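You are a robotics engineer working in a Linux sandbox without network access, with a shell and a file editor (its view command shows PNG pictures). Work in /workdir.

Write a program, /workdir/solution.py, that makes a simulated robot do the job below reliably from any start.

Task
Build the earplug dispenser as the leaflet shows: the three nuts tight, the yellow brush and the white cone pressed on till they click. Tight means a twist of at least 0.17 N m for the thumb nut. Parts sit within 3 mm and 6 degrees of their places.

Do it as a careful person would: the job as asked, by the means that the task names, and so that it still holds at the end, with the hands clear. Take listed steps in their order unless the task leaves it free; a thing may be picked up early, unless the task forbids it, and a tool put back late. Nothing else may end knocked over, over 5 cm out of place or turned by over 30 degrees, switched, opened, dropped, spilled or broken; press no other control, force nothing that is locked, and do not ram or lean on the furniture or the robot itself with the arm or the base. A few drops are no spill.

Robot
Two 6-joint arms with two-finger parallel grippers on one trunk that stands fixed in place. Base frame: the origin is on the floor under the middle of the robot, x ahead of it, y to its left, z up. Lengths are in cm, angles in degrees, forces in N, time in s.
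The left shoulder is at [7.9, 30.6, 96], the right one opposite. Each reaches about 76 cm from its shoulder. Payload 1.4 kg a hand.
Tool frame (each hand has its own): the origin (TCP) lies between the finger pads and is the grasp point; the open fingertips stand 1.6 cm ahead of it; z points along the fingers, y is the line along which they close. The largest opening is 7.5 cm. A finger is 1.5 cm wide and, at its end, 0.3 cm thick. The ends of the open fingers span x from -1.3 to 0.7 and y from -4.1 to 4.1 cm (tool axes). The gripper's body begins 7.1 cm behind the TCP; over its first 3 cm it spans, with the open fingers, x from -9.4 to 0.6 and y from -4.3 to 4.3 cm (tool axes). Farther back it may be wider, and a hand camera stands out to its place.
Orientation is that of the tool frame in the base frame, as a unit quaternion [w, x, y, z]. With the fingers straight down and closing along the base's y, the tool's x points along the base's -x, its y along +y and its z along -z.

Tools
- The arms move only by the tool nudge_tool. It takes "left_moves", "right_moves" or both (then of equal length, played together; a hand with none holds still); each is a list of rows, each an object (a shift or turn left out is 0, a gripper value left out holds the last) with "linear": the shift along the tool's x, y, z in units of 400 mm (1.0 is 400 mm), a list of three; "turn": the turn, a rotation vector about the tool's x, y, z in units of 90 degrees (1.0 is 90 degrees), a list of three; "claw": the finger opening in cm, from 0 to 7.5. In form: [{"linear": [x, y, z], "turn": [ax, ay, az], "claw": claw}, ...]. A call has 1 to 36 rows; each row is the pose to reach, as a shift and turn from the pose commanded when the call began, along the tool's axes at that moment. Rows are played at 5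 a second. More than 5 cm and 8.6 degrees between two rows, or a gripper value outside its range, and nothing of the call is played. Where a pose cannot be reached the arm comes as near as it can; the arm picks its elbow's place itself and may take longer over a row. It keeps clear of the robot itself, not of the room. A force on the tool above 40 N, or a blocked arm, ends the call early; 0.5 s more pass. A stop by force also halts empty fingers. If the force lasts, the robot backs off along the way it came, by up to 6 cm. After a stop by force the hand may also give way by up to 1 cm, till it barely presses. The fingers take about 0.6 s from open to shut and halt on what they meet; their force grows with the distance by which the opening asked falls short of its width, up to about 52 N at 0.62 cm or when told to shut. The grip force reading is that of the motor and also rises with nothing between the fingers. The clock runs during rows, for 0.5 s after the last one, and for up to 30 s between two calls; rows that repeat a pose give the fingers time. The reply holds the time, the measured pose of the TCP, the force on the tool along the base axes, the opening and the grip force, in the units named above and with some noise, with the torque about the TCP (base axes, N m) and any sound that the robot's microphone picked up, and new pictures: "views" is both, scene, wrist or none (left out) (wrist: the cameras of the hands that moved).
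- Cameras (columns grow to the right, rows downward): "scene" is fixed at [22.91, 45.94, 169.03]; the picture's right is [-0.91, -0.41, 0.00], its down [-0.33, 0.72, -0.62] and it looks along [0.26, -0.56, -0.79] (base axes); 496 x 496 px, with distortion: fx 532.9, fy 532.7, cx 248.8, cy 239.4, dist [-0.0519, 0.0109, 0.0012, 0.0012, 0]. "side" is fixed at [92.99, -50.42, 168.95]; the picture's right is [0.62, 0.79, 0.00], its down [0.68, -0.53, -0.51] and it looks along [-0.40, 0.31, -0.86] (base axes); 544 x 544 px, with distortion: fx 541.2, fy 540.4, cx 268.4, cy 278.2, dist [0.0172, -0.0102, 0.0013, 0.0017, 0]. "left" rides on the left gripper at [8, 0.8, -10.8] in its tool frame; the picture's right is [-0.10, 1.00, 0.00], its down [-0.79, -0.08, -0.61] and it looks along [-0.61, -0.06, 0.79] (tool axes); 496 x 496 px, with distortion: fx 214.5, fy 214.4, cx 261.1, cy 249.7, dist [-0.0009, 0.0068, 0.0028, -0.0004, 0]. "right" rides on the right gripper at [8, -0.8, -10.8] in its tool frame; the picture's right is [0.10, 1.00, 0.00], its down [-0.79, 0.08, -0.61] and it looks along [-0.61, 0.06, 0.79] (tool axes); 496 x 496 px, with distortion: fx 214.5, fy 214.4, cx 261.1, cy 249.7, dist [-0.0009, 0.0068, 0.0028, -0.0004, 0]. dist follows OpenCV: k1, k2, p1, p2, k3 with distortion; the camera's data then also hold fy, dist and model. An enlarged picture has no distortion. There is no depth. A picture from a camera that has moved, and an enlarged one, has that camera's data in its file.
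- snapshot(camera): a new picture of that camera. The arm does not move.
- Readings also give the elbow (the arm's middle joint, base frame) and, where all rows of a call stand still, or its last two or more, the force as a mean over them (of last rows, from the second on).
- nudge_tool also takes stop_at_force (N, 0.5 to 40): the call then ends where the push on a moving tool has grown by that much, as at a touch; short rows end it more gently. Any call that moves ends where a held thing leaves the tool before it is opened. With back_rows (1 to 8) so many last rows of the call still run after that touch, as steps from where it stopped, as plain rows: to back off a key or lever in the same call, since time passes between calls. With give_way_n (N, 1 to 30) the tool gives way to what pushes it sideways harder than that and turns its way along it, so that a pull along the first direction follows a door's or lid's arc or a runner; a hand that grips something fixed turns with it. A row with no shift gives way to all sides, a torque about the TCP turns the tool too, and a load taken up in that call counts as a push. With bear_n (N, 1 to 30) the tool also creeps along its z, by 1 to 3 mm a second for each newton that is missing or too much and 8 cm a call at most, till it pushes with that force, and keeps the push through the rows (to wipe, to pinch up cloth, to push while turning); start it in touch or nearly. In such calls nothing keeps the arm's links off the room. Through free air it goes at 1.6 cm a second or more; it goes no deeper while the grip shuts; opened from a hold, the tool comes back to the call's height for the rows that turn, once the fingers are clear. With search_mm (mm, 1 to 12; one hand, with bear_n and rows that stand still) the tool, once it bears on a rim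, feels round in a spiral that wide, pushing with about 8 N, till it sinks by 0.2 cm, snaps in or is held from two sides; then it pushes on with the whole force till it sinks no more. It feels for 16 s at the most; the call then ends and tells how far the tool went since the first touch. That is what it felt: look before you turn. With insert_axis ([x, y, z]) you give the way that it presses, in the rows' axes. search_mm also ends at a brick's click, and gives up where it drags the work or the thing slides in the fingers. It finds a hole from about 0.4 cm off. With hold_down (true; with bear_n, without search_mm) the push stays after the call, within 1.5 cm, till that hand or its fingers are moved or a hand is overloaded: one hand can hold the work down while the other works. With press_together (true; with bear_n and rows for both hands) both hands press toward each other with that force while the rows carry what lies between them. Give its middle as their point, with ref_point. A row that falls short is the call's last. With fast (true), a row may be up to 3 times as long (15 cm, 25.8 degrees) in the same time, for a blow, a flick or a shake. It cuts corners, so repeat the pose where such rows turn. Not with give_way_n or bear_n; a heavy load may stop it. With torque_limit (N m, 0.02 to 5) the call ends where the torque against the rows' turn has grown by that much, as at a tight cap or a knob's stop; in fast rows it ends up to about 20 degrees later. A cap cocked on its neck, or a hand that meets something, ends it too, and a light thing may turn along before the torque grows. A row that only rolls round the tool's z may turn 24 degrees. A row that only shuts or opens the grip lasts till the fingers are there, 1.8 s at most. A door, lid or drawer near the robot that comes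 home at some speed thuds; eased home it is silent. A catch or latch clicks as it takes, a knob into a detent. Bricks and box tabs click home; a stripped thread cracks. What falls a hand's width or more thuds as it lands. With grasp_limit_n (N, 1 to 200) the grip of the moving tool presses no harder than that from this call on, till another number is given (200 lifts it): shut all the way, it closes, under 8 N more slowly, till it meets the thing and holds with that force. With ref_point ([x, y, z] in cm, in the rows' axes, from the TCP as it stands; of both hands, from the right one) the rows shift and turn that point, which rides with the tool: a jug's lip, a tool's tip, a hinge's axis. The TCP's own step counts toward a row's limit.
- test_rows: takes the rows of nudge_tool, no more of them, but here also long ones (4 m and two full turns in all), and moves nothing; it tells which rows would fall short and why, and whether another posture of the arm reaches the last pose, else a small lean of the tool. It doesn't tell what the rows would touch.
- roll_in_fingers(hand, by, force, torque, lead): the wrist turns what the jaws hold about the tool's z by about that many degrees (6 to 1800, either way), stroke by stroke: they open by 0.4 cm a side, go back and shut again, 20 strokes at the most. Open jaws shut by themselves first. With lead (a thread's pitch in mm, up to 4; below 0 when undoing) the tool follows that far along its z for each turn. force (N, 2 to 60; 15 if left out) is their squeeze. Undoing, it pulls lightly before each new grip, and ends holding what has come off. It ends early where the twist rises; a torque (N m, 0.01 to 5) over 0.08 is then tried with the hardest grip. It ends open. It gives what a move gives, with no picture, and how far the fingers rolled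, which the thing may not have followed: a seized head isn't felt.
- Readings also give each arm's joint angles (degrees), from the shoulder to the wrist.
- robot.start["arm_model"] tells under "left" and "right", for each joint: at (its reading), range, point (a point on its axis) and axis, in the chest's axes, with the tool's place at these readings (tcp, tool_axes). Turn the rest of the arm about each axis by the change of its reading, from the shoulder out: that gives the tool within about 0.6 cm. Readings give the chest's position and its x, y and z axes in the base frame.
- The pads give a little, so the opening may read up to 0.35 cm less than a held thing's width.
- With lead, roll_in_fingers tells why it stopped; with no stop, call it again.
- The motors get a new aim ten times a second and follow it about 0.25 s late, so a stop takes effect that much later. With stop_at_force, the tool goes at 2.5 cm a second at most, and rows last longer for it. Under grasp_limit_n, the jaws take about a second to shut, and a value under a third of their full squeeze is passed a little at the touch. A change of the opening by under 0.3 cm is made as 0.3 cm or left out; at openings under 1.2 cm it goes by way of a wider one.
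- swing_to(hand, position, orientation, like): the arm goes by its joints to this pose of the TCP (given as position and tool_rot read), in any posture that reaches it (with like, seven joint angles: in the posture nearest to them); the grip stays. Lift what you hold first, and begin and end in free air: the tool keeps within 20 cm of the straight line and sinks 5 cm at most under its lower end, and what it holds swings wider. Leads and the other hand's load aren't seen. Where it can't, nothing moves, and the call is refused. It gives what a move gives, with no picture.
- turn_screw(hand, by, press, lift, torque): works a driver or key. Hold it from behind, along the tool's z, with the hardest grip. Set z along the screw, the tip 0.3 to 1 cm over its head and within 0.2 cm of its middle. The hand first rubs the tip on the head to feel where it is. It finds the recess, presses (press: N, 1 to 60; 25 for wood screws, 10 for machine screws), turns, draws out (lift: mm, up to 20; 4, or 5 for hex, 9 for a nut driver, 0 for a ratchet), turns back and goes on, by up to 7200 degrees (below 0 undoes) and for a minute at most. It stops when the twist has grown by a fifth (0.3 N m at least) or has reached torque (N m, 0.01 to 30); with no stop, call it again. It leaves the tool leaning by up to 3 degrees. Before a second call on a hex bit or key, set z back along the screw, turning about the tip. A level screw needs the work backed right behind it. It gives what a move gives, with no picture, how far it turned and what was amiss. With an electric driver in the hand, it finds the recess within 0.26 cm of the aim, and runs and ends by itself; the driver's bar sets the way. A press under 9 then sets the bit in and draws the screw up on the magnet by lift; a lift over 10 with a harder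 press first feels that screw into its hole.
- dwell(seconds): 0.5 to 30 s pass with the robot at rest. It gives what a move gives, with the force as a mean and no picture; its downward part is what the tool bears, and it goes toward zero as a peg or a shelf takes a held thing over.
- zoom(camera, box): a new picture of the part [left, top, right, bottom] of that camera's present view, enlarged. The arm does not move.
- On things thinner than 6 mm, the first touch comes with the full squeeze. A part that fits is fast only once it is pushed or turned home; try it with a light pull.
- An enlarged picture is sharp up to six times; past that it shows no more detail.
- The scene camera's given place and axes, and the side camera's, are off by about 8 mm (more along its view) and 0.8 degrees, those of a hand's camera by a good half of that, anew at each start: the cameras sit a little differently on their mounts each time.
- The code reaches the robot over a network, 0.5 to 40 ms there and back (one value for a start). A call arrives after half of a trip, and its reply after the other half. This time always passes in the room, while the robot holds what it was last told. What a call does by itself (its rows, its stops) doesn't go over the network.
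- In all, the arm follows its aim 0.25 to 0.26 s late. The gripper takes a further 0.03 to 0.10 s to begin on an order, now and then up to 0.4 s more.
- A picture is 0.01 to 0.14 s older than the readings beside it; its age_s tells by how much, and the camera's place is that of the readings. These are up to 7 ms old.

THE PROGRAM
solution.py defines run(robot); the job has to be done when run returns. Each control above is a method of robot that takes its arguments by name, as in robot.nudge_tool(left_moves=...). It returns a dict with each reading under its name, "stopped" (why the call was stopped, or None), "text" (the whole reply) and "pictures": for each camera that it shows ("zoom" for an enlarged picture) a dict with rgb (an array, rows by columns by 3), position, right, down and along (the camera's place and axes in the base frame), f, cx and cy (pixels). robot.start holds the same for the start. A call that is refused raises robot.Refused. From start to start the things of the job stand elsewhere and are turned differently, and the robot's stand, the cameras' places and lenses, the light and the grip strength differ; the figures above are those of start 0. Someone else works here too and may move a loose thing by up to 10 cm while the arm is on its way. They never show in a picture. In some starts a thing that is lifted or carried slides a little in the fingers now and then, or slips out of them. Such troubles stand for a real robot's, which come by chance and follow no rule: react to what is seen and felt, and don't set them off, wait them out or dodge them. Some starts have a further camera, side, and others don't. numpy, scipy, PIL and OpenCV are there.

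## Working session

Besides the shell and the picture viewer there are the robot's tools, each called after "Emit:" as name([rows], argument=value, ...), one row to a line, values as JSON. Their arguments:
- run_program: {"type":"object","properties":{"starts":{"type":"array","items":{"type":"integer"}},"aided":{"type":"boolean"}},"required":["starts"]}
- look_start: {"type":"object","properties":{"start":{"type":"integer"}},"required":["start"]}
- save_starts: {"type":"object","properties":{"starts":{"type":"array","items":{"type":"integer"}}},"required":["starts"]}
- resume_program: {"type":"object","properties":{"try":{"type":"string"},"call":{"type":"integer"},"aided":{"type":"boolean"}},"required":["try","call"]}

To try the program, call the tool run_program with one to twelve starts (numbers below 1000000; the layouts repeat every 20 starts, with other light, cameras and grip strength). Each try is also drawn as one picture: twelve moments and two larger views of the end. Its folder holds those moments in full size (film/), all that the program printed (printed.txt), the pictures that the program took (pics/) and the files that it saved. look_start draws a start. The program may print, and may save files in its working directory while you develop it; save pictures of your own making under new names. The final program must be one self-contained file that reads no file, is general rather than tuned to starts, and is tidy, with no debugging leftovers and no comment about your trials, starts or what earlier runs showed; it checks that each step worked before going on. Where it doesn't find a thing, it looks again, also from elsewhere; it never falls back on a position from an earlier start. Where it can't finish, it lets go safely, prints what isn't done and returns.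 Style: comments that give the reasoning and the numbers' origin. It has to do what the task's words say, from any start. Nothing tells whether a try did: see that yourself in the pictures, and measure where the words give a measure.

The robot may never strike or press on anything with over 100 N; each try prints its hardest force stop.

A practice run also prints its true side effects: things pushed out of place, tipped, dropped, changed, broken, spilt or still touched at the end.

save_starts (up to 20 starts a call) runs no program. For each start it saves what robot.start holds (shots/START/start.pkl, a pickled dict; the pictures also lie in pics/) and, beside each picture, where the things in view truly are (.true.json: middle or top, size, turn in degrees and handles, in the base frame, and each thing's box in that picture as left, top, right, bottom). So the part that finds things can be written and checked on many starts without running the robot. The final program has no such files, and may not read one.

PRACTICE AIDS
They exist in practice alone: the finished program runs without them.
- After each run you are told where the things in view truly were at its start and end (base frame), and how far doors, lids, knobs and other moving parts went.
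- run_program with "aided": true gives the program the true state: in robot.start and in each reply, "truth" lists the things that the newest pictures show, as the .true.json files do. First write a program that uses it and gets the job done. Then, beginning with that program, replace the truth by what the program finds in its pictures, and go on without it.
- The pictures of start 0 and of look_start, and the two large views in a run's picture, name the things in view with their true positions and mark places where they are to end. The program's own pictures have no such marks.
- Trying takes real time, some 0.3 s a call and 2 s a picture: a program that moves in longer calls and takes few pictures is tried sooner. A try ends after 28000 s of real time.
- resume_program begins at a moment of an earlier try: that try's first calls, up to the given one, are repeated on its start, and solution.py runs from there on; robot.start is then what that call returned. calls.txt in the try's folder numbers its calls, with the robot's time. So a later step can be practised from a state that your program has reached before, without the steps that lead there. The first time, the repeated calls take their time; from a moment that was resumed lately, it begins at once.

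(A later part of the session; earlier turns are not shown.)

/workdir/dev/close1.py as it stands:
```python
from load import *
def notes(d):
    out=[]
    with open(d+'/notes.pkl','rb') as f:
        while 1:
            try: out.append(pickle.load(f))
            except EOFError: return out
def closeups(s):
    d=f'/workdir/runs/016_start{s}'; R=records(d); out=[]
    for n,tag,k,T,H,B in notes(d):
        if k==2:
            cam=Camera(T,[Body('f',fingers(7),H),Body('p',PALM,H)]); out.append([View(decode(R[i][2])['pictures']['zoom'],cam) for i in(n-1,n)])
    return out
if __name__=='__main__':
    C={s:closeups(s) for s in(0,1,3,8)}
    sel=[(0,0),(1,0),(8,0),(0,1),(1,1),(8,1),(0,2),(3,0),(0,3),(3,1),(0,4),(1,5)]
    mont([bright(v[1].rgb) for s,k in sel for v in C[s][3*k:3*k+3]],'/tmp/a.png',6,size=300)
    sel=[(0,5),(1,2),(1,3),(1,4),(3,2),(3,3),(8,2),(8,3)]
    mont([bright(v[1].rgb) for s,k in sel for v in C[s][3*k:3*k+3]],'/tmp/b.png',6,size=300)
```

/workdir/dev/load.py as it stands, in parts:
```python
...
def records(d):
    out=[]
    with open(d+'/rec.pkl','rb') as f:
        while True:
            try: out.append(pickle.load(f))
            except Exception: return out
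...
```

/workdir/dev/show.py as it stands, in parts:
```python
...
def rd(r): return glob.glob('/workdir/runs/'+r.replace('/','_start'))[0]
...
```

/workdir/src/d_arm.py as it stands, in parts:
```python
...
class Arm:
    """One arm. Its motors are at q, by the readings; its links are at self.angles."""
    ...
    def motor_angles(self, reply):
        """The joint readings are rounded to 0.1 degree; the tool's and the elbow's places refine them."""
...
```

Emit:
run_program(starts=[199,195,192,189,185,188,196,183])

```text
start 199: the program ran to its end; ended at 2112 s after 982 calls; force stops 0; side effects: none; picture: runs/034_start199/film.png
truly, at the start (base frame, cm): catch cup middle [46.5, 3.0, 76.4], turned -90.0 degrees; long sleeve middle [40.0, 11.4, 76.2], turned -80.0 degrees; long sleeve middle [59.5, 30.7, 76.2], turned -52.0 degrees; long sleeve middle [67.8, 29.1, 76.2], turned 72.0 degrees; axle plate middle [62.6, 7.0, 77.1], turned -90.0 degrees; glide ring middle [54.0, 20.5, 76.2], turned -90.0 degrees; dosing wheel middle [65.0, 20.0, 77.5], turned -90.0 degrees; short sleeve middle [47.3, -14.8, 76.6], turned 116.0 degrees; short sleeve middle [46.2, -19.9, 76.6], turned 8.0 degrees; short sleeve middle [53.6, -35.7, 76.6], turned -113.0 degrees; collar plate middle [62.6, -30.5, 76.0], turned -90.0 degrees; hopper tube middle [66.4, -51.3, 78.9], turned -49.0 degrees; hopper lid middle [55.0, -44.5, 76.6], turned -90.0 degrees; sign card middle [45.0, -6.5, 77.2], turned -90.0 degrees; thumb nut middle [39.8, -18.5, 74.8], turned 165.0 degrees; thumb nut middle [74.0, -31.3, 74.8], turned 6.0 degrees
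truly, at the end (base frame, cm): catch cup middle [58.1, -12.0, 77.2], turned -111.0 degrees; long sleeve middle [67.6, -12.0, 78.1], turned -109.0 degrees; long sleeve middle [58.8, -5.8, 78.1], turned -90.0 degrees; long sleeve middle [58.8, -18.2, 78.1], turned 15.0 degrees; axle plate middle [62.7, -12.0, 82.3], turned -90.0 degrees; glide ring middle [61.1, -12.0, 81.2], turned -105.0 degrees; dosing wheel middle [61.1, -12.0, 83.9], turned -91.0 degrees; short sleeve middle [67.7, -12.0, 82.4], turned 129.0 degrees; short sleeve middle [58.9, -18.2, 82.4], turned 3.0 degrees; short sleeve middle [58.9, -5.8, 82.4], turned -82.0 degrees; collar plate middle [62.6, -12.0, 84.7], turned -90.0 degrees; hopper tube middle [66.4, -51.4, 78.9], turned -49.0 degrees; hopper lid middle [55.0, -44.5, 76.6], turned -90.0 degrees; sign card middle [45.0, -6.5, 77.2], turned -90.0 degrees; thumb nut middle [58.8, -5.8, 85.2], turned 132.0 degrees; thumb nut middle [74.0, -31.3, 74.8], turned 6.0 degrees
 real 4900 {'zoom': (311, 394), 'swing_to': (5, 5), 'nudge_tool': (666, 3658)}

start 195: the program ran to its end; ended at 2507 s after 1188 calls; force stops 0; side effects: none; picture: runs/034_start195/film.png
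truly, at the start (base frame, cm): catch cup middle [46.5, -2.0, 76.4], turned -90.0 degrees; long sleeve middle [47.6, -8.6, 77.3], turned -125.0 degrees; long sleeve middle [48.2, 25.0, 76.2], turned 167.0 degrees; long sleeve middle [42.1, 19.2, 77.3], turned 33.0 degrees; axle plate middle [62.6, 2.0, 77.1], turned -90.0 degrees; glide ring middle [54.0, 15.5, 76.2], turned -90.0 degrees; dosing wheel middle [65.0, 15.0, 77.5], turned -90.0 degrees; short sleeve middle [74.8, -22.1, 75.5], turned -104.0 degrees; short sleeve middle [47.0, -19.4, 76.6], turned -20.0 degrees; short sleeve middle [50.5, -40.5, 76.6], turned -90.0 degrees; collar plate middle [62.6, -35.5, 76.0], turned -90.0 degrees; hopper tube middle [75.7, -47.3, 78.5], turned 166.0 degrees; hopper lid middle [56.4, -54.0, 76.6], turned 0.0 degrees; sign card middle [45.0, -11.5, 77.2], turned -90.0 degrees; thumb nut middle [45.7, -24.3, 75.9], turned 43.0 degrees; thumb nut middle [44.8, -35.5, 75.9], turned -90.0 degrees
truly, at the end (base frame, cm): catch cup middle [58.8, -17.2, 77.2], turned -109.0 degrees; long sleeve middle [59.2, -11.1, 78.1], turned -130.0 degrees; long sleeve middle [59.3, -23.5, 78.1], turned 130.0 degrees; long sleeve middle [68.0, -17.2, 78.1], turned -4.0 degrees; axle plate middle [63.1, -17.2, 82.3], turned -89.0 degrees; glide ring middle [61.4, -17.2, 81.2], turned -124.0 degrees; dosing wheel middle [61.4, -17.2, 83.9], turned -89.0 degrees; short sleeve middle [59.4, -23.4, 82.4], turned -116.0 degrees; short sleeve middle [68.1, -17.1, 82.4], turned -19.0 degrees; short sleeve middle [59.2, -11.1, 82.4], turned -56.0 degrees; collar plate middle [63.1, -17.2, 84.7], turned -89.0 degrees; hopper tube middle [61.6, -17.2, 88.4], turned -158.0 degrees; hopper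 lid middle [61.6, -17.3, 93.1], turned 38.0 degrees; sign card middle [53.0, -11.9, 78.0], turned -89.0 degrees; thumb nut middle [59.4, -23.5, 85.2], turned 65.0 degrees; thumb nut middle [59.2, -11.1, 85.2], turned -121.0 degrees
 real 5662 {'zoom': (385, 463), 'swing_to': (7, 6), 'nudge_tool': (796, 4302)}

start 192: the program ran to its end; ended at 2434 s after 1270 calls; force stops 0; side effects: none; picture: runs/034_start192/film.png
truly, at the start (base frame, cm): catch cup middle [46.5, 3.0, 76.4], turned -90.0 degrees; long sleeve middle [47.3, 28.5, 76.2], turned 116.0 degrees; long sleeve middle [52.7, 29.3, 76.2], turned -65.0 degrees; long sleeve middle [43.3, 19.1, 77.3], turned 56.0 degrees; axle plate middle [62.6, 7.0, 77.1], turned -90.0 degrees; glide ring middle [54.0, 20.5, 76.2], turned -90.0 degrees; dosing wheel middle [65.0, 20.0, 77.5], turned -90.0 degrees; short sleeve middle [44.1, -20.4, 76.6], turned -129.0 degrees; short sleeve middle [44.4, -31.2, 76.6], turned -45.0 degrees; short sleeve middle [50.5, -35.5, 76.6], turned -90.0 degrees; collar plate middle [62.6, -30.5, 76.0], turned -90.0 degrees; hopper tube middle [75.2, -46.0, 78.6], turned -90.0 degrees; hopper lid middle [55.3, -52.0, 76.2], turned 99.0 degrees; sign card middle [45.0, -6.5, 77.2], turned -90.0 degrees; thumb nut middle [43.8, -13.6, 75.9], turned -85.0 degrees; thumb nut middle [40.5, -35.5, 75.2], turned 83.0 degrees
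truly, at the end (base frame, cm): catch cup middle [58.6, -12.1, 77.2], turned -111.0 degrees; long sleeve middle [58.9, -5.9, 78.1], turned 83.0 degrees; long sleeve middle [59.0, -18.3, 78.1], turned -129.0 degrees; long sleeve middle [67.8, -12.1, 78.1], turned 20.0 degrees; axle plate middle [62.8, -12.1, 82.3], turned -90.0 degrees; glide ring middle [61.2, -12.1, 81.2], turned -115.0 degrees; dosing wheel middle [61.2, -12.1, 83.9], turned -92.0 degrees; short sleeve middle [67.9, -12.1, 82.4], turned -126.0 degrees; short sleeve middle [59.1, -18.3, 82.4], turned -26.0 degrees; short sleeve middle [59.0, -6.0, 82.4], turned -57.0 degrees; collar plate middle [62.8, -12.0, 84.7], turned -90.0 degrees; hopper tube middle [61.2, -11.9, 88.4], turned -48.0 degrees; hopper lid middle [61.2, -11.9, 93.1], turned 144.0 degrees; sign card middle [52.9, -6.7, 78.0], turned -90.0 degrees; thumb nut middle [59.0, -5.9, 85.2], turned -105.0 degrees; thumb nut middle [59.0, -18.3, 85.2], turned -92.0 degrees
 real 5797 {'zoom': (350, 458), 'swing_to': (3, 2), 'nudge_tool': (917, 4812)}

start 189: the program ran to its end; ended at 1807 s after 970 calls; force stops 0; side effects: none; picture: runs/034_start189/film.png
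truly, at the start (base frame, cm): catch cup middle [31.5, -12.0, 76.4], turned -90.0 degrees; long sleeve middle [32.2, 12.6, 76.2], turned -161.0 degrees; long sleeve middle [27.5, -18.7, 77.3], turned 52.0 degrees; long sleeve middle [35.4, 12.7, 76.2], turned 177.0 degrees; axle plate middle [47.6, -8.0, 77.1], turned -90.0 degrees; glide ring middle [39.0, 5.5, 76.2], turned -90.0 degrees; dosing wheel middle [50.0, 5.0, 77.5], turned -90.0 degrees; short sleeve middle [29.7, -28.7, 76.6], turned -2.0 degrees; short sleeve middle [31.1, -46.4, 76.6], turned -57.0 degrees; short sleeve middle [23.9, -50.9, 74.8], turned 87.0 degrees; collar plate middle [47.6, -45.5, 76.0], turned -90.0 degrees; hopper tube middle [60.7, -59.2, 78.5], turned -27.0 degrees; hopper lid middle [40.0, -59.5, 76.6], turned -90.0 degrees; sign card middle [30.0, -21.5, 77.2], turned -90.0 degrees; thumb nut middle [24.2, -29.8, 74.8], turned -109.0 degrees; thumb nut middle [26.7, -45.3, 75.9], turned -66.0 degrees
truly, at the end (base frame, cm): catch cup middle [43.3, -27.0, 77.2], turned -136.0 degrees; long sleeve middle [43.9, -20.8, 78.1], turned 155.0 degrees; long sleeve middle [43.8, -33.2, 78.1], turned -110.0 degrees; long sleeve middle [52.7, -27.0, 78.1], turned 140.0 degrees; axle plate middle [47.5, -27.0, 82.3], turned -90.0 degrees; glide ring middle [45.9, -26.9, 81.2], turned -129.0 degrees; dosing wheel middle [45.9, -27.0, 83.9], turned -90.0 degrees; short sleeve middle [43.7, -20.8, 82.4], turned -45.0 degrees; short sleeve middle [52.5, -27.0, 82.4], turned 8.0 degrees; short sleeve middle [43.7, -33.2, 82.4], turned -95.0 degrees; collar plate middle [47.5, -27.0, 84.7], turned -90.0 degrees; hopper tube middle [45.9, -27.0, 88.4], turned 0.0 degrees; hopper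 lid middle [45.8, -27.0, 93.1], turned -46.0 degrees; sign card middle [37.7, -21.5, 78.0], turned -90.0 degrees; thumb nut middle [43.8, -33.2, 85.2], turned 174.0 degrees; thumb nut middle [43.8, -20.8, 85.2], turned -46.0 degrees
 real 4035 {'zoom': (322, 408), 'swing_to': (6, 7), 'nudge_tool': (642, 3137)}

start 185: the program ran to its end; ended at 2138 s after 1053 calls; force stops 0; side effects: none; picture: runs/034_start185/film.png
truly, at the start (base frame, cm): catch cup middle [46.5, 3.0, 76.4], turned -90.0 degrees; long sleeve middle [41.9, 19.8, 77.3], turned -143.0 degrees; long sleeve middle [40.4, 15.2, 76.2], turned -178.0 degrees; long sleeve middle [41.0, 29.7, 76.2], turned -51.0 degrees; axle plate middle [62.6, 7.0, 77.1], turned -90.0 degrees; glide ring middle [54.0, 20.5, 76.2], turned -90.0 degrees; dosing wheel middle [65.0, 20.0, 77.5], turned -90.0 degrees; short sleeve middle [74.0, -21.7, 75.5], turned -6.0 degrees; short sleeve middle [45.9, -31.6, 76.6], turned 22.0 degrees; short sleeve middle [50.5, -35.5, 76.6], turned -90.0 degrees; collar plate middle [62.6, -30.5, 76.0], turned -90.0 degrees; hopper tube middle [61.9, -49.3, 79.1], turned -149.0 degrees; hopper lid middle [41.6, -52.8, 76.1], turned -26.0 degrees; sign card middle [45.0, -6.5, 77.2], turned -90.0 degrees; thumb nut middle [40.5, -17.6, 75.2], turned 116.0 degrees; thumb nut middle [40.5, -28.5, 75.0], turned -15.0 degrees
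truly, at the end (base frame, cm): catch cup middle [58.7, -12.0, 77.2], turned -109.0 degrees; long sleeve middle [58.9, -5.9, 78.1], turned -170.0 degrees; long sleeve middle [67.7, -12.0, 78.1], turned 144.0 degrees; long sleeve middle [59.0, -18.3, 78.1], turned -92.0 degrees; axle plate middle [62.8, -12.0, 82.3], turned -89.0 degrees; dosing wheel middle [61.1, -12.0, 83.9], turned -89.0 degrees; short sleeve middle [59.1, -18.3, 82.4], turned 5.0 degrees; short sleeve middle [67.8, -12.0, 82.4], turned 36.0 degrees; short sleeve middle [59.0, -5.9, 82.4], turned -57.0 degrees; collar plate middle [62.8, -12.0, 84.7], turned -89.0 degrees; hopper tube middle [61.2, -11.9, 88.4], turned -116.0 degrees; hopper lid middle [61.3, -11.8, 93.1], turned 33.0 degrees; sign card middle [52.8, -6.7, 78.0], turned -90.0 degrees; thumb nut middle [59.0, -18.3, 85.2], turned 167.0 degrees; thumb nut middle [58.9, -5.9, 85.2], turned -14.0 degrees; thumb nut middle [67.8, -12.0, 85.2], turned -91.0 degrees
 real 5029 {'zoom': (332, 448), 'swing_to': (2, 2), 'nudge_tool': (719, 4067)}

start 188: the program ran to its end; ended at 2362 s after 1203 calls; force stops 0; side effects: none; picture: runs/034_start188/film.png
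truly, at the start (base frame, cm): catch cup middle [46.5, 3.0, 76.4], turned -90.0 degrees; long sleeve middle [60.1, 31.1, 76.2], turned -108.0 degrees; long sleeve middle [50.6, 31.5, 76.2], turned -86.0 degrees; long sleeve middle [40.0, 17.7, 76.2], turned 73.0 degrees; axle plate middle [62.6, 7.0, 77.1], turned -90.0 degrees; glide ring middle [54.0, 20.5, 76.2], turned -90.0 degrees; dosing wheel middle [65.0, 20.0, 77.5], turned -90.0 degrees; short sleeve middle [50.5, -25.5, 76.6], turned -90.0 degrees; short sleeve middle [50.5, -30.5, 76.6], turned -90.0 degrees; short sleeve middle [50.5, -35.5, 76.6], turned -90.0 degrees; collar plate middle [62.6, -30.5, 76.0], turned -90.0 degrees; hopper tube middle [69.8, -44.5, 79.1], turned -90.0 degrees; hopper lid middle [55.0, -44.5, 76.6], turned -90.0 degrees; sign card middle [45.0, -6.5, 77.2], turned -90.0 degrees; thumb nut middle [42.3, -21.4, 75.9], turned -150.0 degrees; thumb nut middle [43.6, -28.7, 75.9], turned -13.0 degrees
truly, at the end (base frame, cm): catch cup middle [58.4, -12.2, 77.2], turned -109.0 degrees; long sleeve middle [59.1, -18.3, 78.1], turned -166.0 degrees; long sleeve middle [59.0, -5.9, 78.1], turned -125.0 degrees; long sleeve middle [67.9, -12.1, 78.1], turned 37.0 degrees; axle plate middle [62.9, -12.1, 82.3], turned -90.0 degrees; glide ring middle [61.2, -12.1, 81.2], turned -138.0 degrees; dosing wheel middle [61.2, -12.1, 83.9], turned -92.0 degrees; short sleeve middle [67.9, -12.1, 82.4], turned -84.0 degrees; short sleeve middle [59.1, -18.3, 82.4], turned -77.0 degrees; short sleeve middle [59.1, -5.9, 82.4], turned -56.0 degrees; collar plate middle [62.8, -12.1, 84.7], turned -89.0 degrees; hopper tube middle [61.3, -12.1, 88.4], turned -48.0 degrees; hopper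 lid middle [61.3, -12.2, 93.1], turned -61.0 degrees; sign card middle [52.9, -6.7, 78.0], turned -90.0 degrees; thumb nut middle [59.0, -5.9, 85.2], turned -164.0 degrees; thumb nut middle [67.8, -12.1, 85.2], turned -19.0 degrees
 real 5839 {'zoom': (356, 445), 'swing_to': (3, 4), 'nudge_tool': (844, 4863)}

start 196: the program ran to its end; ended at 2325 s after 1191 calls; force stops 0; side effects: none; picture: runs/034_start196/film.png
truly, at the start (base frame, cm): catch cup middle [46.5, -2.0, 76.4], turned -90.0 degrees; long sleeve middle [65.3, 24.7, 76.2], turned 140.0 degrees; long sleeve middle [73.5, 19.5, 76.2], turned 176.0 degrees; long sleeve middle [55.2, 25.8, 76.2], turned -156.0 degrees; axle plate middle [62.6, 2.0, 77.1], turned -90.0 degrees; glide ring middle [54.0, 15.5, 76.2], turned -90.0 degrees; dosing wheel middle [65.0, 15.0, 77.5], turned -90.0 degrees; short sleeve middle [44.5, -19.2, 76.6], turned 176.0 degrees; short sleeve middle [40.5, -29.9, 75.5], turned -145.0 degrees; short sleeve middle [53.4, -41.0, 76.6], turned 47.0 degrees; collar plate middle [62.6, -35.5, 76.0], turned -90.0 degrees; hopper tube middle [67.2, -54.0, 79.1], turned -65.0 degrees; hopper lid middle [55.0, -49.5, 76.6], turned -90.0 degrees; sign card middle [45.0, -11.5, 77.2], turned -90.0 degrees; thumb nut middle [40.5, -24.1, 75.1], turned 107.0 degrees; thumb nut middle [40.3, -33.4, 75.0], turned -90.0 degrees
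truly, at the end (base frame, cm): catch cup middle [58.6, -16.9, 77.2], turned -110.0 degrees; long sleeve middle [58.9, -10.8, 78.1], turned 111.0 degrees; long sleeve middle [58.9, -23.2, 78.1], turned 128.0 degrees; long sleeve middle [67.7, -17.1, 78.1], turned 148.0 degrees; axle plate middle [62.7, -17.0, 82.3], turned -90.0 degrees; glide ring middle [61.1, -17.0, 81.2], turned -121.0 degrees; dosing wheel middle [61.1, -17.0, 83.9], turned -91.0 degrees; short sleeve middle [67.8, -17.0, 82.4], turned 171.0 degrees; short sleeve middle [58.9, -23.2, 82.4], turned -167.0 degrees; short sleeve middle [59.0, -10.8, 82.4], turned 78.0 degrees; collar plate middle [62.6, -17.1, 84.7], turned -90.0 degrees; hopper tube middle [61.1, -17.1, 88.4], turned -24.0 degrees; hopper lid middle [61.2, -17.1, 93.1], turned -54.0 degrees; sign card middle [52.8, -11.6, 78.0], turned -90.0 degrees; thumb nut middle [58.9, -23.2, 85.2], turned -25.0 degrees; thumb nut middle [58.9, -10.8, 85.2], turned -110.0 degrees
 real 5328 {'zoom': (358, 472), 'swing_to': (7, 7), 'nudge_tool': (826, 4330)}

start 183: the program ran to its end; ended at 1836 s after 941 calls; force stops 0; side effects: none; picture: runs/034_start183/film.png
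truly, at the start (base frame, cm): catch cup middle [46.5, -2.0, 76.4], turned -90.0 degrees; long sleeve middle [46.2, 24.9, 76.2], turned -94.0 degrees; long sleeve middle [63.9, 22.7, 76.2], turned 31.0 degrees; long sleeve middle [48.0, -15.3, 77.3], turned -32.0 degrees; axle plate middle [62.6, 2.0, 77.1], turned -90.0 degrees; glide ring middle [54.0, 15.5, 76.2], turned -90.0 degrees; dosing wheel middle [65.0, 15.0, 77.5], turned -90.0 degrees; short sleeve middle [74.4, -35.3, 75.5], turned 21.0 degrees; short sleeve middle [43.1, -25.0, 76.6], turned 132.0 degrees; short sleeve middle [50.5, -40.5, 76.6], turned -90.0 degrees; collar plate middle [62.6, -35.5, 76.0], turned -90.0 degrees; hopper tube middle [70.8, -55.8, 78.6], turned -6.0 degrees; hopper lid middle [43.6, -57.0, 76.2], turned -116.0 degrees; sign card middle [45.0, -11.5, 77.2], turned -90.0 degrees; thumb nut middle [47.0, -29.3, 75.9], turned 59.0 degrees; thumb nut middle [39.1, -19.5, 75.2], turned 85.0 degrees
truly, at the end (base frame, cm): catch cup middle [58.7, -16.9, 77.2], turned -111.0 degrees; long sleeve middle [59.0, -10.7, 78.1], turned -125.0 degrees; long sleeve middle [59.0, -23.1, 78.1], turned -28.0 degrees; long sleeve middle [67.8, -17.1, 78.1], turned -36.0 degrees; axle plate middle [62.9, -17.0, 82.3], turned -91.0 degrees; glide ring middle [61.3, -17.0, 81.2], turned -121.0 degrees; dosing wheel middle [61.3, -17.0, 83.9], turned -91.0 degrees; short sleeve middle [59.0, -23.1, 82.4], turned -1.0 degrees; short sleeve middle [67.9, -17.1, 82.4], turned 139.0 degrees; short sleeve middle [59.1, -10.8, 82.4], turned -58.0 degrees; collar plate middle [62.9, -16.9, 84.7], turned -91.0 degrees; hopper tube middle [70.9, -55.9, 78.6], turned -6.0 degrees; hopper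 lid middle [43.6, -57.2, 76.2], turned -116.0 degrees; sign card middle [45.0, -11.5, 77.2], turned -90.0 degrees; thumb nut middle [59.1, -10.8, 85.2], turned 23.0 degrees; thumb nut middle [57.2, -28.8, 75.9], turned 122.0 degrees
 real 4186 {'zoom': (298, 408), 'swing_to': (4, 3), 'nudge_tool': (639, 3259)}
```

```bash
cd /workdir; rm -rf runs/034*/pics; for d in runs/034_*; do echo "== $d"; grep -n "TROUBLE\|Stopped\|Not done\|is built" $d/log.txt | cut -c1-150; done
```

```text
== runs/034_start183
344:541 TROUBLE the thumb nut slipped out of the fingers
543:889 TROUBLE the thumb nut slipped out of the fingers
549:897 TROUBLE the thumb nut can't be reached
555:904 TROUBLE the thumb nut can't be reached
561:911 TROUBLE the thumb nut can't be reached
567:918 TROUBLE the thumb nut can't be reached
573:925 TROUBLE the thumb nut can't be reached
579:932 TROUBLE the thumb nut can't be reached
585:939 TROUBLE the thumb nut can't be reached
587:Stopped: the thumb nut can't be reached.
588:Not done: thumb nut, brush, cone, card, tube, lid.
== runs/034_start185
717:The dispenser is built.
== runs/034_start188
261:414 TROUBLE the fingers missed the glide ring
793:The dispenser is built.
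== runs/034_start189
607:The dispenser is built.
== runs/034_start192
780:The dispenser is built.
== runs/034_start195
600:911 TROUBLE the brush can't be reached
619:943 TROUBLE the brush is not where it was seen
730:1086 TROUBLE the tube can't be reached
735:1089 TROUBLE the tube can't be reached
745:1102 TROUBLE the tube can't be reached
750:1105 TROUBLE the tube can't be reached
760:1118 TROUBLE the tube can't be reached
765:1121 TROUBLE the tube can't be reached
819:The dispenser is built.
== runs/034_start196
741:The dispenser is built.
== runs/034_start199
601:912 TROUBLE the thumb nut is not where it was seen
613:929 TROUBLE the thumb nut is not where it was seen
625:946 TROUBLE the thumb nut can't be reached
630:950 TROUBLE the thumb nut can't be reached
640:964 TROUBLE the thumb nut is not where it was seen
643:967 TROUBLE stopped in row 25 (right hand): the arm was blocked; the commanded pose is now the measured one
652:976 TROUBLE the thumb nut is not where it was seen
655:979 TROUBLE stopped in row 26 (right hand): the arm was blocked; the commanded pose is now the measured one
659:Stopped: stopped in row 26 (right hand): the arm was blocked; the commanded pose is now the measured one.
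660:Not done: thumb nut, brush, cone, card, tube, lid.
```

```bash
cd /workdir; sed -n '330,352p;530,556p' runs/034_start183/log.txt | cut -c1-220; echo; grep found runs/034_start183/log.txt | cut -c1-100
```

```text
522 down 1.76 [-0.01 -0.02 1.76 -0.22 0.57 -0.23] [-4.0, -1.1, -1.6]
523 down -0.02 [ 0.03 -0.01 -0.02 -0.12 0.44 -0.08] [-1.5, -0.4, 1.6]
527 look right 0.00 0.51 1.18 [ 0.06 -0.04 -0.01 0.05 0.09 0.13]
527 confirm collar plate 0.68 [-0.07 0.07 -0.05 0.18 0.25 -0. ]
527 SAVED real 1900
527 LEG thumb nut right 0.01 True 843.20
530 look right 0.00 0.62 1.77 [ 0.05 0.05 0.01 -0.1 -0.05 0.06]
530 refit thumb nut 0.75 [-16.19 -23.51 -0.04] 0.03
533 look right 0.00 0.59 1.88 [-0.07 0.02 -0.06 0.09 0.15 -0.18]
533 refit thumb nut 0.72 [-16.16 -23.53 0.01] 0.15
535 settle 1 0.22
537 settle 1 0.86
539 took thumb nut right 2.25 51.30 [ 0.06 -0.02 0.07 -0.27 -0.86 -0.23]
540 STOP ['stopped in row 8 (right hand): the held thing left the tool; the commanded pose is now the measured one']
541 TROUBLE the thumb nut slipped out of the fingers
Setback: the thumb nut slipped out of the fingers.
546 look right 0.00 0.59 1.93 [ 0.06 0.03 -0.01 0.16 -0.2 -0.03]
549 look right 0.00 0.56 1.35 [ 0.01 -0.04 0.04 -0.13 -0.12 0.01]
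549 found thumb nut 0.58 [-15.93 -23.8 0.76] 4.41
549 LEG thumb nut right 1.40 True 884.30
552 look right 0.00 0.60 1.42 [ 0. 0.02 0.03 0.06 -0.03 -0.15]
552 refit thumb nut 0.74 [-15.88 -23.8 -0.05] 0.05
555 look right 0.00 0.58 1.22 [-0.07 0.03 -0.03 0.11 0.11 -0.08]
868 tighten 51 [0.05 0.07 0.13 0.16 0.26 0.34] 2.23
873 look right 0.00 0.57 1.71 [ 0.01 0.05 0.03 0.22 -0.03 0.1 ]
873 nut 0.75 9.29 [ 0.37 0.13 0. 0. 0. -1.05]
873 SAVED real 3989
873 LEG thumb nut right 2.90 True 1680.90
876 look right 0.00 0.59 1.73 [ 0.02 -0.02 0.02 -0.04 -0.11 0.17]
876 refit thumb nut 0.73 [-21.04 -2.56 0.06] 90.03
879 look right 0.00 0.59 2.04 [-0.03 -0.01 0.02 0.09 0.17 0.05]
879 refit thumb nut 0.74 [-21.01 -2.54 0.07] 90.04
880 settle 0 0.90
884 settle 3 0.76
886 took thumb nut right 2.25 49.40 [0.07 0.04 0.07 0.03 0.2 0.13]
888 STOP ['stopped in row 25 (right hand): the held thing left the tool; the commanded pose is now the measured one']
889 TROUBLE the thumb nut slipped out of the fingers
Setback: the thumb nut slipped out of the fingers.
894 look right 0.00 0.54 3.69 [ 0.01 0.03 0.16 0.29 -0.08 0.08]
897 look right 0.00 0.54 2.46 [ 0.01 -0.09 0.05 -0.14 -0.16 0.12]
897 found thumb nut 0.54 [ -3.75 -11.8 0.84] 176.75
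897 LEG thumb nut right inf True 1728.40
897 TROUBLE the thumb nut can't be reached
Setback: the thumb nut can't be reached.
901 look right 0.00 0.53 3.51 [-0.03 0.11 0.11 0.29 -0.05 0.21]
904 look right 0.00 0.55 2.44 [ 0. -0.11 0. -0.1 -0.12 0.05]
904 found thumb nut 0.54 [ -3.76 -11.8 0.83] 176.34
904 LEG thumb nut right inf True 1743.80
904 TROUBLE the thumb nut can't be reached
Setback: the thumb nut can't be reached.

71 found short sleeve 0.63 [-17.9 -8.01 1.55] 0.43
71 found thumb nut 0.55 [-14.03 -12.3 0.81] 3.04
71 found short sleeve 0.54 [-10.48 -23.51 1.55] 0.42
71 found brush 0.54 [-13.49 -17.41 1.23] 0.90
71 found thumb nut 0.54 [-16.2 -23.52 0.78] 3.11
71 found long sleeve 0.50 [-13.  1.69 2.26] 0.49
71 found thumb nut 0.49 [-21.86 -2.48 0.07] 89.46
71 found long sleeve 0.49 [-14.78 41.91 1.1 ] 0.21
71 found short sleeve 0.49 [ 13.44 -18.33 0.48] 2.11
71 found lid 0.48 [-17.4 -40.04 1.11] 12.68
71 found long sleeve 0.44 [ 2.9 39.71 1.14] 0.98
84 found tube 0.42 [ 9.86 -38.86 3.52] 9.98
84 found cone 0.41 [ 12.98 -25.85 0.58] 0.31
549 found thumb nut 0.58 [-15.93 -23.8 0.76] 4.41
897 found thumb nut 0.54 [ -3.75 -11.8 0.84] 176.75
904 found thumb nut 0.54 [ -3.76 -11.8 0.83] 176.34
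911 found thumb nut 0.54 [ -3.77 -11.8 0.83] 175.88
918 found thumb nut 0.55 [ -3.76 -11.8 0.83] 176.15
925 found thumb nut 0.55 [ -3.77 -11.8 0.83] 176.02
932 found thumb nut 0.55 [ -3.77 -11.8 0.83] 176.30
939 found thumb nut 0.55 [ -3.76 -11.8 0.83] 175.98
```

```bash
cd /workdir; sed -n '594,660p' runs/034_start199/log.txt | cut -c1-200; grep "found thumb" runs/034_start199/log.txt
```

```text
905 nut 0.68 9.26 [ 0.09 -0.14 0. 0. 0. -0.12]
905 SAVED real 4211
905 LEG thumb nut right 12.53 True 1402.70
909 look right 0.00 0.60 4.32 [-0.08 0.04 -0.02 0.18 0.12 0.44]
909 refit thumb nut 0.82 [ 13.09 -19.4 -1.17] 0.11
912 look right 0.00 0.11 3.10 [-0.11 0.14 -0.16 0.11 0.37 0.19]
912 refit thumb nut 0.08 [ 12.72 -19.34 -1.11] 0.00
912 TROUBLE the thumb nut is not where it was seen
Setback: the thumb nut is not where it was seen.
916 look left 0.00 0.69 1.72 [ 0.02 0.05 0.04 -0.09 0.07 -0.06]
916 base [-0.02 -0.02 -0. 0. 0. 0.25]
920 look right 0.00 0.65 4.39 [-0.1 0.02 0.08 0.1 0.1 0.47]
923 look right 0.00 0.61 2.53 [ 0.01 -0.12 -0.05 -0.03 -0.05 0.04]
923 found thumb nut 0.61 [ 12.9 -19.32 -0.25] 0.73
923 LEG thumb nut right 11.81 True 1837.90
926 look right 0.00 0.60 3.04 [-0.02 0.07 -0.01 0.13 0.01 0.36]
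926 refit thumb nut 0.79 [ 13.08 -19.25 -1.16] 0.10
929 look right 0.00 0.13 1.22 [ 0.03 0.07 0.04 0.01 -0.06 0.15]
929 refit thumb nut 0.27 [ 12.17 -19.67 -1.17] 0.02
929 TROUBLE the thumb nut is not where it was seen
Setback: the thumb nut is not where it was seen.
933 look left 0.00 0.71 1.76 [ 0.03 0.06 0.05 -0.01 0. -0.09]
933 base [-0.02 -0.01 -0. 0. 0. 0.22]
937 look right 0.00 0.66 3.54 [-0.07 -0.05 0.07 0.05 0.06 0.31]
940 look right 0.00 0.62 2.02 [ 0.03 -0.08 -0.03 0.04 -0.09 0.01]
940 found thumb nut 0.61 [ 12.98 -19.33 -0.31] 1.08
940 LEG thumb nut right 14.83 True 1908.30
943 look right 0.00 0.58 4.03 [-0.1 0. -0.03 0.05 0.19 0.36]
943 refit thumb nut 0.83 [ 13.08 -19.19 -1.17] 0.07
946 look right 0.00 0.19 1.48 [ 0.04 0.04 0.07 0.12 -0.12 -0.01]
946 refit thumb nut 0.72 [ 14.68 -19.24 -1.02] 0.17
946 TROUBLE the thumb nut can't be reached
Setback: the thumb nut can't be reached.
950 look left 0.00 0.71 1.06 [-0.03 0.02 0.02 0.05 0.06 -0.07]
950 base [-0.02 -0. -0. 0. 0. 0.17]
950 LEG thumb nut right inf True 1928.90
950 TROUBLE the thumb nut can't be reached
Setback: the thumb nut can't be reached.
955 look right 0.00 0.68 2.72 [-0.05 0. 0.05 0.05 0.02 0.26]
958 look right 0.00 0.58 3.57 [ 0.02 -0.04 -0.11 -0.07 -0.03 0.34]
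958 found thumb nut 0.60 [ 12.96 -19.32 -0.3 ] 1.19
958 LEG thumb nut right 15.76 True 1982.30
961 look right 0.00 0.59 3.33 [-0.04 0.1 0.01 0.07 0.05 0.4 ]
961 refit thumb nut 0.82 [ 13.07 -19.22 -1.16] 0.07
964 look right 0.00 0.06 1.27 [-0.06 -0. -0.09 0. 0.17 -0.02]
964 refit thumb nut 0.17 [ 12.75 -19.04 -1.17] 12.78
964 TROUBLE the thumb nut is not where it was seen
Setback: the thumb nut is not where it was seen.
966 STOP ['stops so far: 1', 'stopped in row 25 (right hand): the arm was blocked; the commanded pose is now the measured one']
967 TROUBLE stopped in row 25 (right hand): the arm was blocked; the commanded pose is now the measured one
Setback: stopped in row 25 (right hand): the arm was blocked; the commanded pose is now the measured one.
969 look left 0.00 0.72 1.51 [-0.03 0.01 0.04 0.04 0.05 -0.16]
969 base [-0.02 0. -0. 0. 0. 0.23]
969 LEG thumb nut right 15.72 True 2008.20
973 look right 0.00 0.61 2.55 [-0.06 0.04 -0.01 0.11 0.11 0.27]
973 refit thumb nut 0.82 [ 13.08 -19.23 -1.16] 0.05
976 look right 0.00 0.04 2.11 [-0.1 -0. -0.15 0.01 0.29 -0.01]
976 refit thumb nut 0.05 [ 13.07 -19.16 -1.1 ] 0.01
976 TROUBLE the thumb nut is not where it was seen
Setback: the thumb nut is not where it was seen.
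978 STOP ['stops so far: 2', 'stopped in row 26 (right hand): the arm was blocked; the commanded pose is now the measured one']
979 TROUBLE stopped in row 26 (right hand): the arm was blocked; the commanded pose is now the measured one
Setback: stopped in row 26 (right hand): the arm was blocked; the commanded pose is now the measured one.
981 look left 0.00 0.70 1.73 [-0.06 -0.03 0.03 -0.04 0.1 -0.19]
981 base [-0.01 0.01 -0. 0. 0. 0.22]
Stopped: stopped in row 26 (right hand): the arm was blocked; the commanded pose is now the measured one.
Not done: thumb nut, brush, cone, card, tube, lid.
71 found thumb nut 0.54 [-21.23 -6.49 -0.3 ] 3.93
71 found thumb nut 0.50 [-16.18 -23.51 0.79] 1.84
71 found thumb nut 0.49 [ 13.06 -19.34 -0.35] 1.19
923 found thumb nut 0.61 [ 12.9 -19.32 -0.25] 0.73
940 found thumb nut 0.61 [ 12.98 -19.33 -0.31] 1.08
958 found thumb nut 0.60 [ 12.96 -19.32 -0.3 ] 1.19
```

```bash
cd /workdir/dev; cat show.py; timeout 300 python show.py 034/199 refit 905 950
```

```text
"""show.py run tag first last [step] : overlays of noted views -> /tmp/a.png ; joints(run,a,b,side)"""
from load import *
from close1 import notes
SH={k.name:k.shape for k in KINDS}|{'board':BOARD,'base':BASE,'holders':HOLDERS,'pegs':PEGS}
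def rd(r): return glob.glob('/workdir/runs/'+r.replace('/','_start'))[0]
def joints(run,a,b,side='right'):
    A=Arm.__new__(Arm); A.side=side; q0=None
    for i,(n,k,r) in enumerate(records(rd(run))):
        if a<=i<=b and n!='zoom':
            q=A.motor_angles(r); print(i,n[:5],len(k.get(side+'_moves',[])),q if q0 is None else q-q0,r[side+'_position'],r[side+'_ft_force'],r[side+'_gripper_width'],r['stopped'] or ''); q0=q
def noted(run,tags,a,b):
    d=rd(run); R=records(d); out=[]
    for n,tag,k,T,H,B in notes(d):
        if a<=n<=b and tag in tags.split(','):
            side=R[n][1]['camera']; w=[r[side+'_gripper_width'] for _,_,r in R[:n] if side+'_gripper_width' in r][-1]
            cam=Camera(T,[Body('f',fingers(w),H),Body('p',PALM,H)])
            out.append((n,[View(decode(R[i][2])['pictures']['zoom'],cam) for i in range(n-k+1,n+1)],[Body(m,SH[m],t) for m,t in B]))
    return out
if __name__=='__main__':
    a=sys.argv
    if a[2] in('right','left'): joints(a[1],int(a[3]),int(a[4]),a[2])
    else:
        N=noted(a[1],a[2],int(a[3]),int(a[4]))[::int(a[5]) if len(a)>5 else 1]; I=[(n,overlay(v,B,v.camera.blockers)) for n,V,B in N for v in V][:12]
        mont([i for n,i in I],'/tmp/a.png',min(len(I),3 if len(I)<7 else 4),labels=[n for n,i in I],size=496 if len(I)<7 else 400)
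```

View /tmp/a.png

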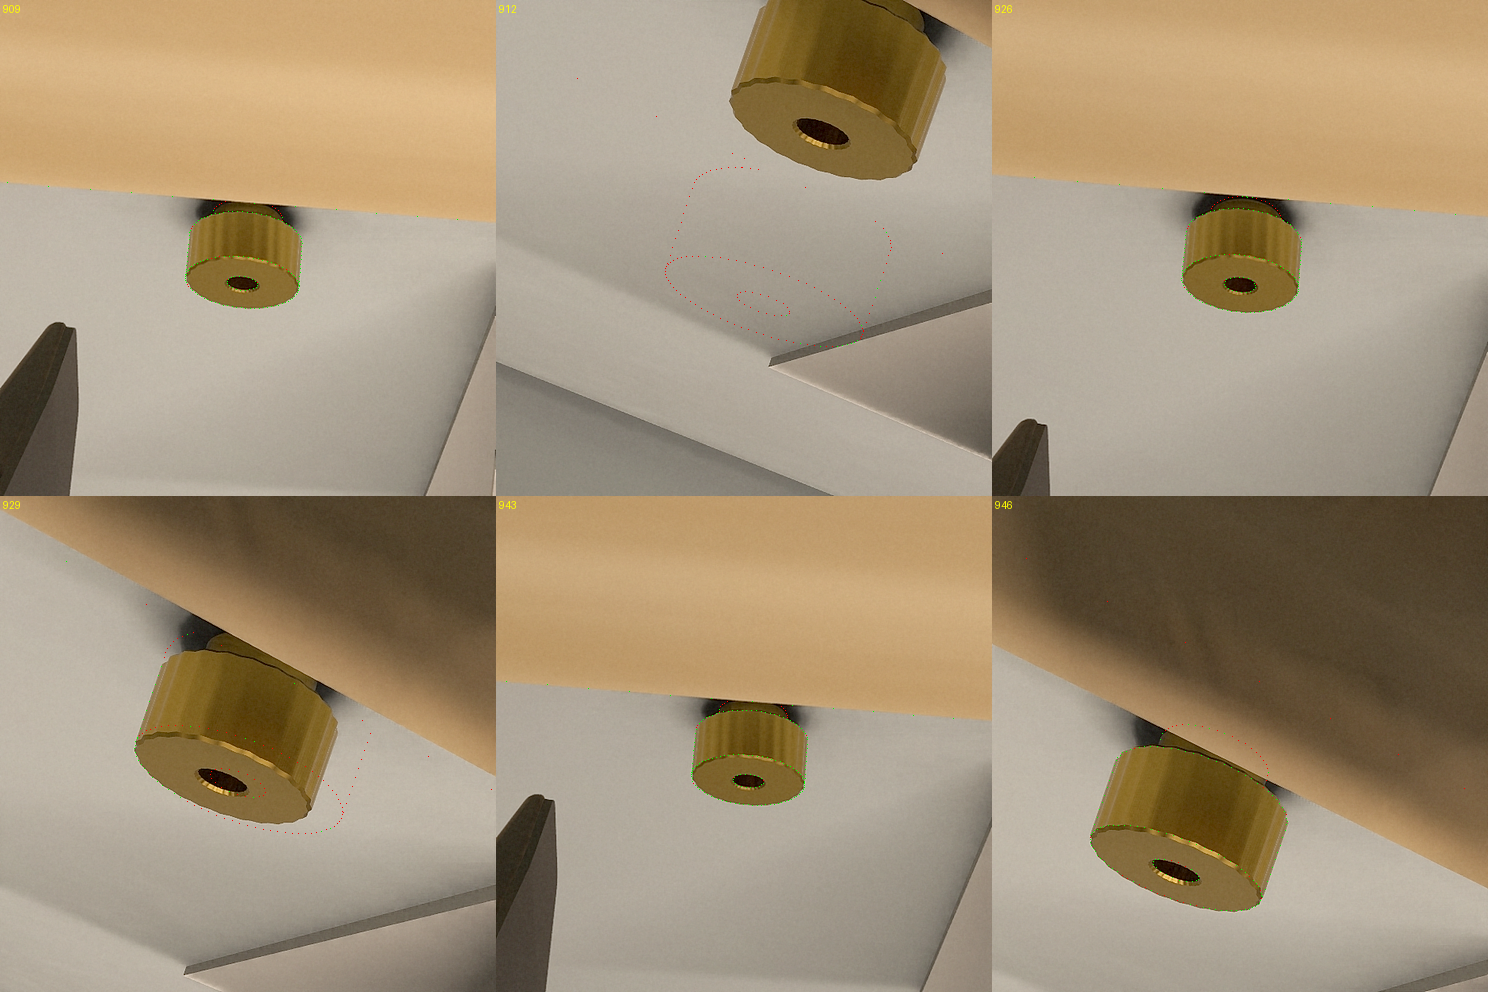

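```bash
cd /workdir/dev; cat > s_.py <<'E'
from show import *
A=Arm.__new__(Arm); A.side='right'
R=records(rd('034/199'))
for i,(n,k,r) in enumerate(R):
    if 905<=i<=982 and n!='zoom' and ('right_moves' in k or n=='swing_to'):
        q=A.motor_angles(r); print(i,n[:5],len(k.get('right_moves',[])),q,r['right_position'],r['right_ft_force'],r['right_wrist_torque'],(r['stopped'] or '')[:20])
E
timeout 200 python s_.py; timeout 300 python show.py 034/199 look 911 947 1
```

```text
907 nudge 23 [ -0.4   55.41 -29.    34.09   1.11   0.6 ] [62.35, -30.02, 82.38] [-2.2, -0.7, -0.4] [0.0, 0.0, 0.02] 
910 nudge 17 [ -1.4   81.73 -60.96  21.63   5.11 -20.2 ] [74.14, -31.7, 77.42] [4.4, -0.1, -1.3] [-0.01, 0.01, -0.04] 
913 nudge 11 [ -1.34  76.06 -62.78  26.12   5.08 -20.1 ] [74.82, -31.65, 84.08] [-0.9, 0.9, 0.7] [0.0, -0.02, 0.02] 
914 nudge 25 [-30.1  -14.57  15.64  81.43   1.19  -0.  ] [22.38, -39.1, 102.69] [-0.7, 0.9, -2.5] [-0.02, 0.0, 0.06] 
918 nudge 21 [  3.2   40.01 -27.87  47.81  -6.22  10.1 ] [58.44, -28.11, 93.97] [-1.8, 0.2, -1.7] [-0.02, 0.01, 0.0] 
921 nudge 13 [ -4.72  39.88 -27.7   47.31   7.61  -8.7 ] [58.51, -32.79, 94.1] [0.3, -0.4, 0.9] [-0.03, 0.04, -0.04] 
924 nudge 13 [ -0.58  55.07 -29.88  33.02   0.89   0.6 ] [63.28, -30.28, 83.38] [1.0, 0.3, -0.4] [-0.02, -0.07, -0.04] 
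927 nudge 17 [ -1.44  80.85 -60.08  20.32   7.3  -21.5 ] [74.55, -31.21, 78.19] [5.6, 0.3, -0.5] [0.02, 0.01, -0.01] 
930 nudge 11 [ -1.39  75.02 -59.22  24.     7.31 -21.4 ] [74.59, -31.13, 83.36] [-6.7, 1.1, -0.3] [0.03, -0.05, 0.01] 
931 nudge 25 [-30.02 -14.5   15.91  81.71   1.09  -0.2 ] [22.2, -39.02, 102.57] [-1.3, 0.6, -2.5] [0.02, -0.02, -0.02] 
935 nudge 21 [  2.85  38.41 -25.41  46.88  -6.21  10.  ] [57.92, -28.46, 94.07] [-0.8, -0.7, -0.7] [0.03, 0.01, 0.01] 
938 nudge 13 [ -4.79  38.14 -24.8   46.2    7.79  -8.6 ] [57.88, -32.74, 94.08] [2.6, -0.6, 0.6] [0.03, 0.05, -0.01] 
941 nudge 13 [ -0.68  55.71 -28.87  34.01   1.01   0.5 ] [62.24, -30.33, 82.04] [-2.2, -0.5, -0.2] [0.04, -0.04, 0.03] 
944 nudge 17 [ -0.67  79.33 -57.31  17.62   4.49 -19.4 ] [74.79, -30.96, 78.7] [4.2, 0.3, -0.8] [0.0, -0.05, -0.02] 
947 nudge 11 [ -0.62  74.91 -59.38  23.4    4.49 -19.3 ] [74.83, -30.89, 83.72] [-6.2, -0.5, -0.1] [-0.02, -0.01, -0.01] 
948 nudge 25 [-29.99 -14.68  15.8   81.66   1.     0.1 ] [22.25, -39.03, 102.66] [-0.5, 0.5, -1.5] [-0.01, -0.03, 0.02] 
953 nudge 21 [  3.41  40.11 -23.99  41.4   -6.89   9.8 ] [59.42, -28.06, 92.57] [-2.7, -0.6, -1.7] [-0.04, 0.0, -0.03] 
956 nudge 15 [-13.45  44.79 -29.63  44.39  25.6  -28.9 ] [60.05, -37.51, 92.07] [-2.5, 1.0, -0.7] [-0.05, -0.01, 0.0] 
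959 nudge 15 [ -0.5   55.81 -30.09  34.2    0.9    0.8 ] [62.75, -30.18, 82.61] [1.8, -0.3, -0.1] [-0.03, 0.0, 0.0] 
962 nudge 17 [ -1.41  82.55 -61.92  22.49   6.   -20.7 ] [73.98, -31.48, 76.92] [6.0, -0.2, 0.0] [0.01, 0.12, -0.05] 
965 nudge 11 [ -1.29  75.9  -62.11  26.31   5.9  -20.6 ] [74.59, -31.37, 83.75] [-2.8, -0.3, 0.4] [-0.04, -0.01, 0.01] 
966 nudge 25 [-30.21 -14.9   18.05  80.99   1.09   0.1 ] [21.79, -38.82, 101.82] [-1.4, 0.7, -1.5] [-0.01, -0.02, -0.02] stopped in row 25 (r
967 swing 0 [-30.23 -14.82  19.48  80.98   1.17   0.09] [21.37, -38.57, 101.22] [-1.8, 1.4, -2.4] [0.01, -0.01, 0.01] 
971 nudge 23 [ -0.5   55.56 -29.41  33.79   0.61   0.7 ] [62.64, -30.26, 82.52] [2.1, 0.0, 0.6] [0.03, 0.01, 0.0] 
974 nudge 17 [ -1.31  82.15 -61.78  21.9    6.08 -20.8 ] [74.27, -31.36, 77.44] [6.4, 0.1, -1.8] [-0.02, 0.05, -0.02] 
977 nudge 11 [ -1.44  75.78 -61.29  25.41   6.09 -20.8 ] [74.64, -31.51, 83.54] [-4.6, 0.7, 1.1] [-0.01, -0.01, 0.0] 
978 nudge 26 [-30.41 -14.8   17.42  81.09   1.19  -0.4 ] [21.91, -38.98, 102.03] [-1.9, 0.2, -2.2] [0.0, -0.01, -0.03] stopped in row 26 (r
979 swing 0 [-30.57 -14.67  18.94  81.02   1.33  -0.39] [21.49, -38.72, 101.39] [-1.7, 0.2, -2.3] [0.0, -0.03, -0.08] 
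```

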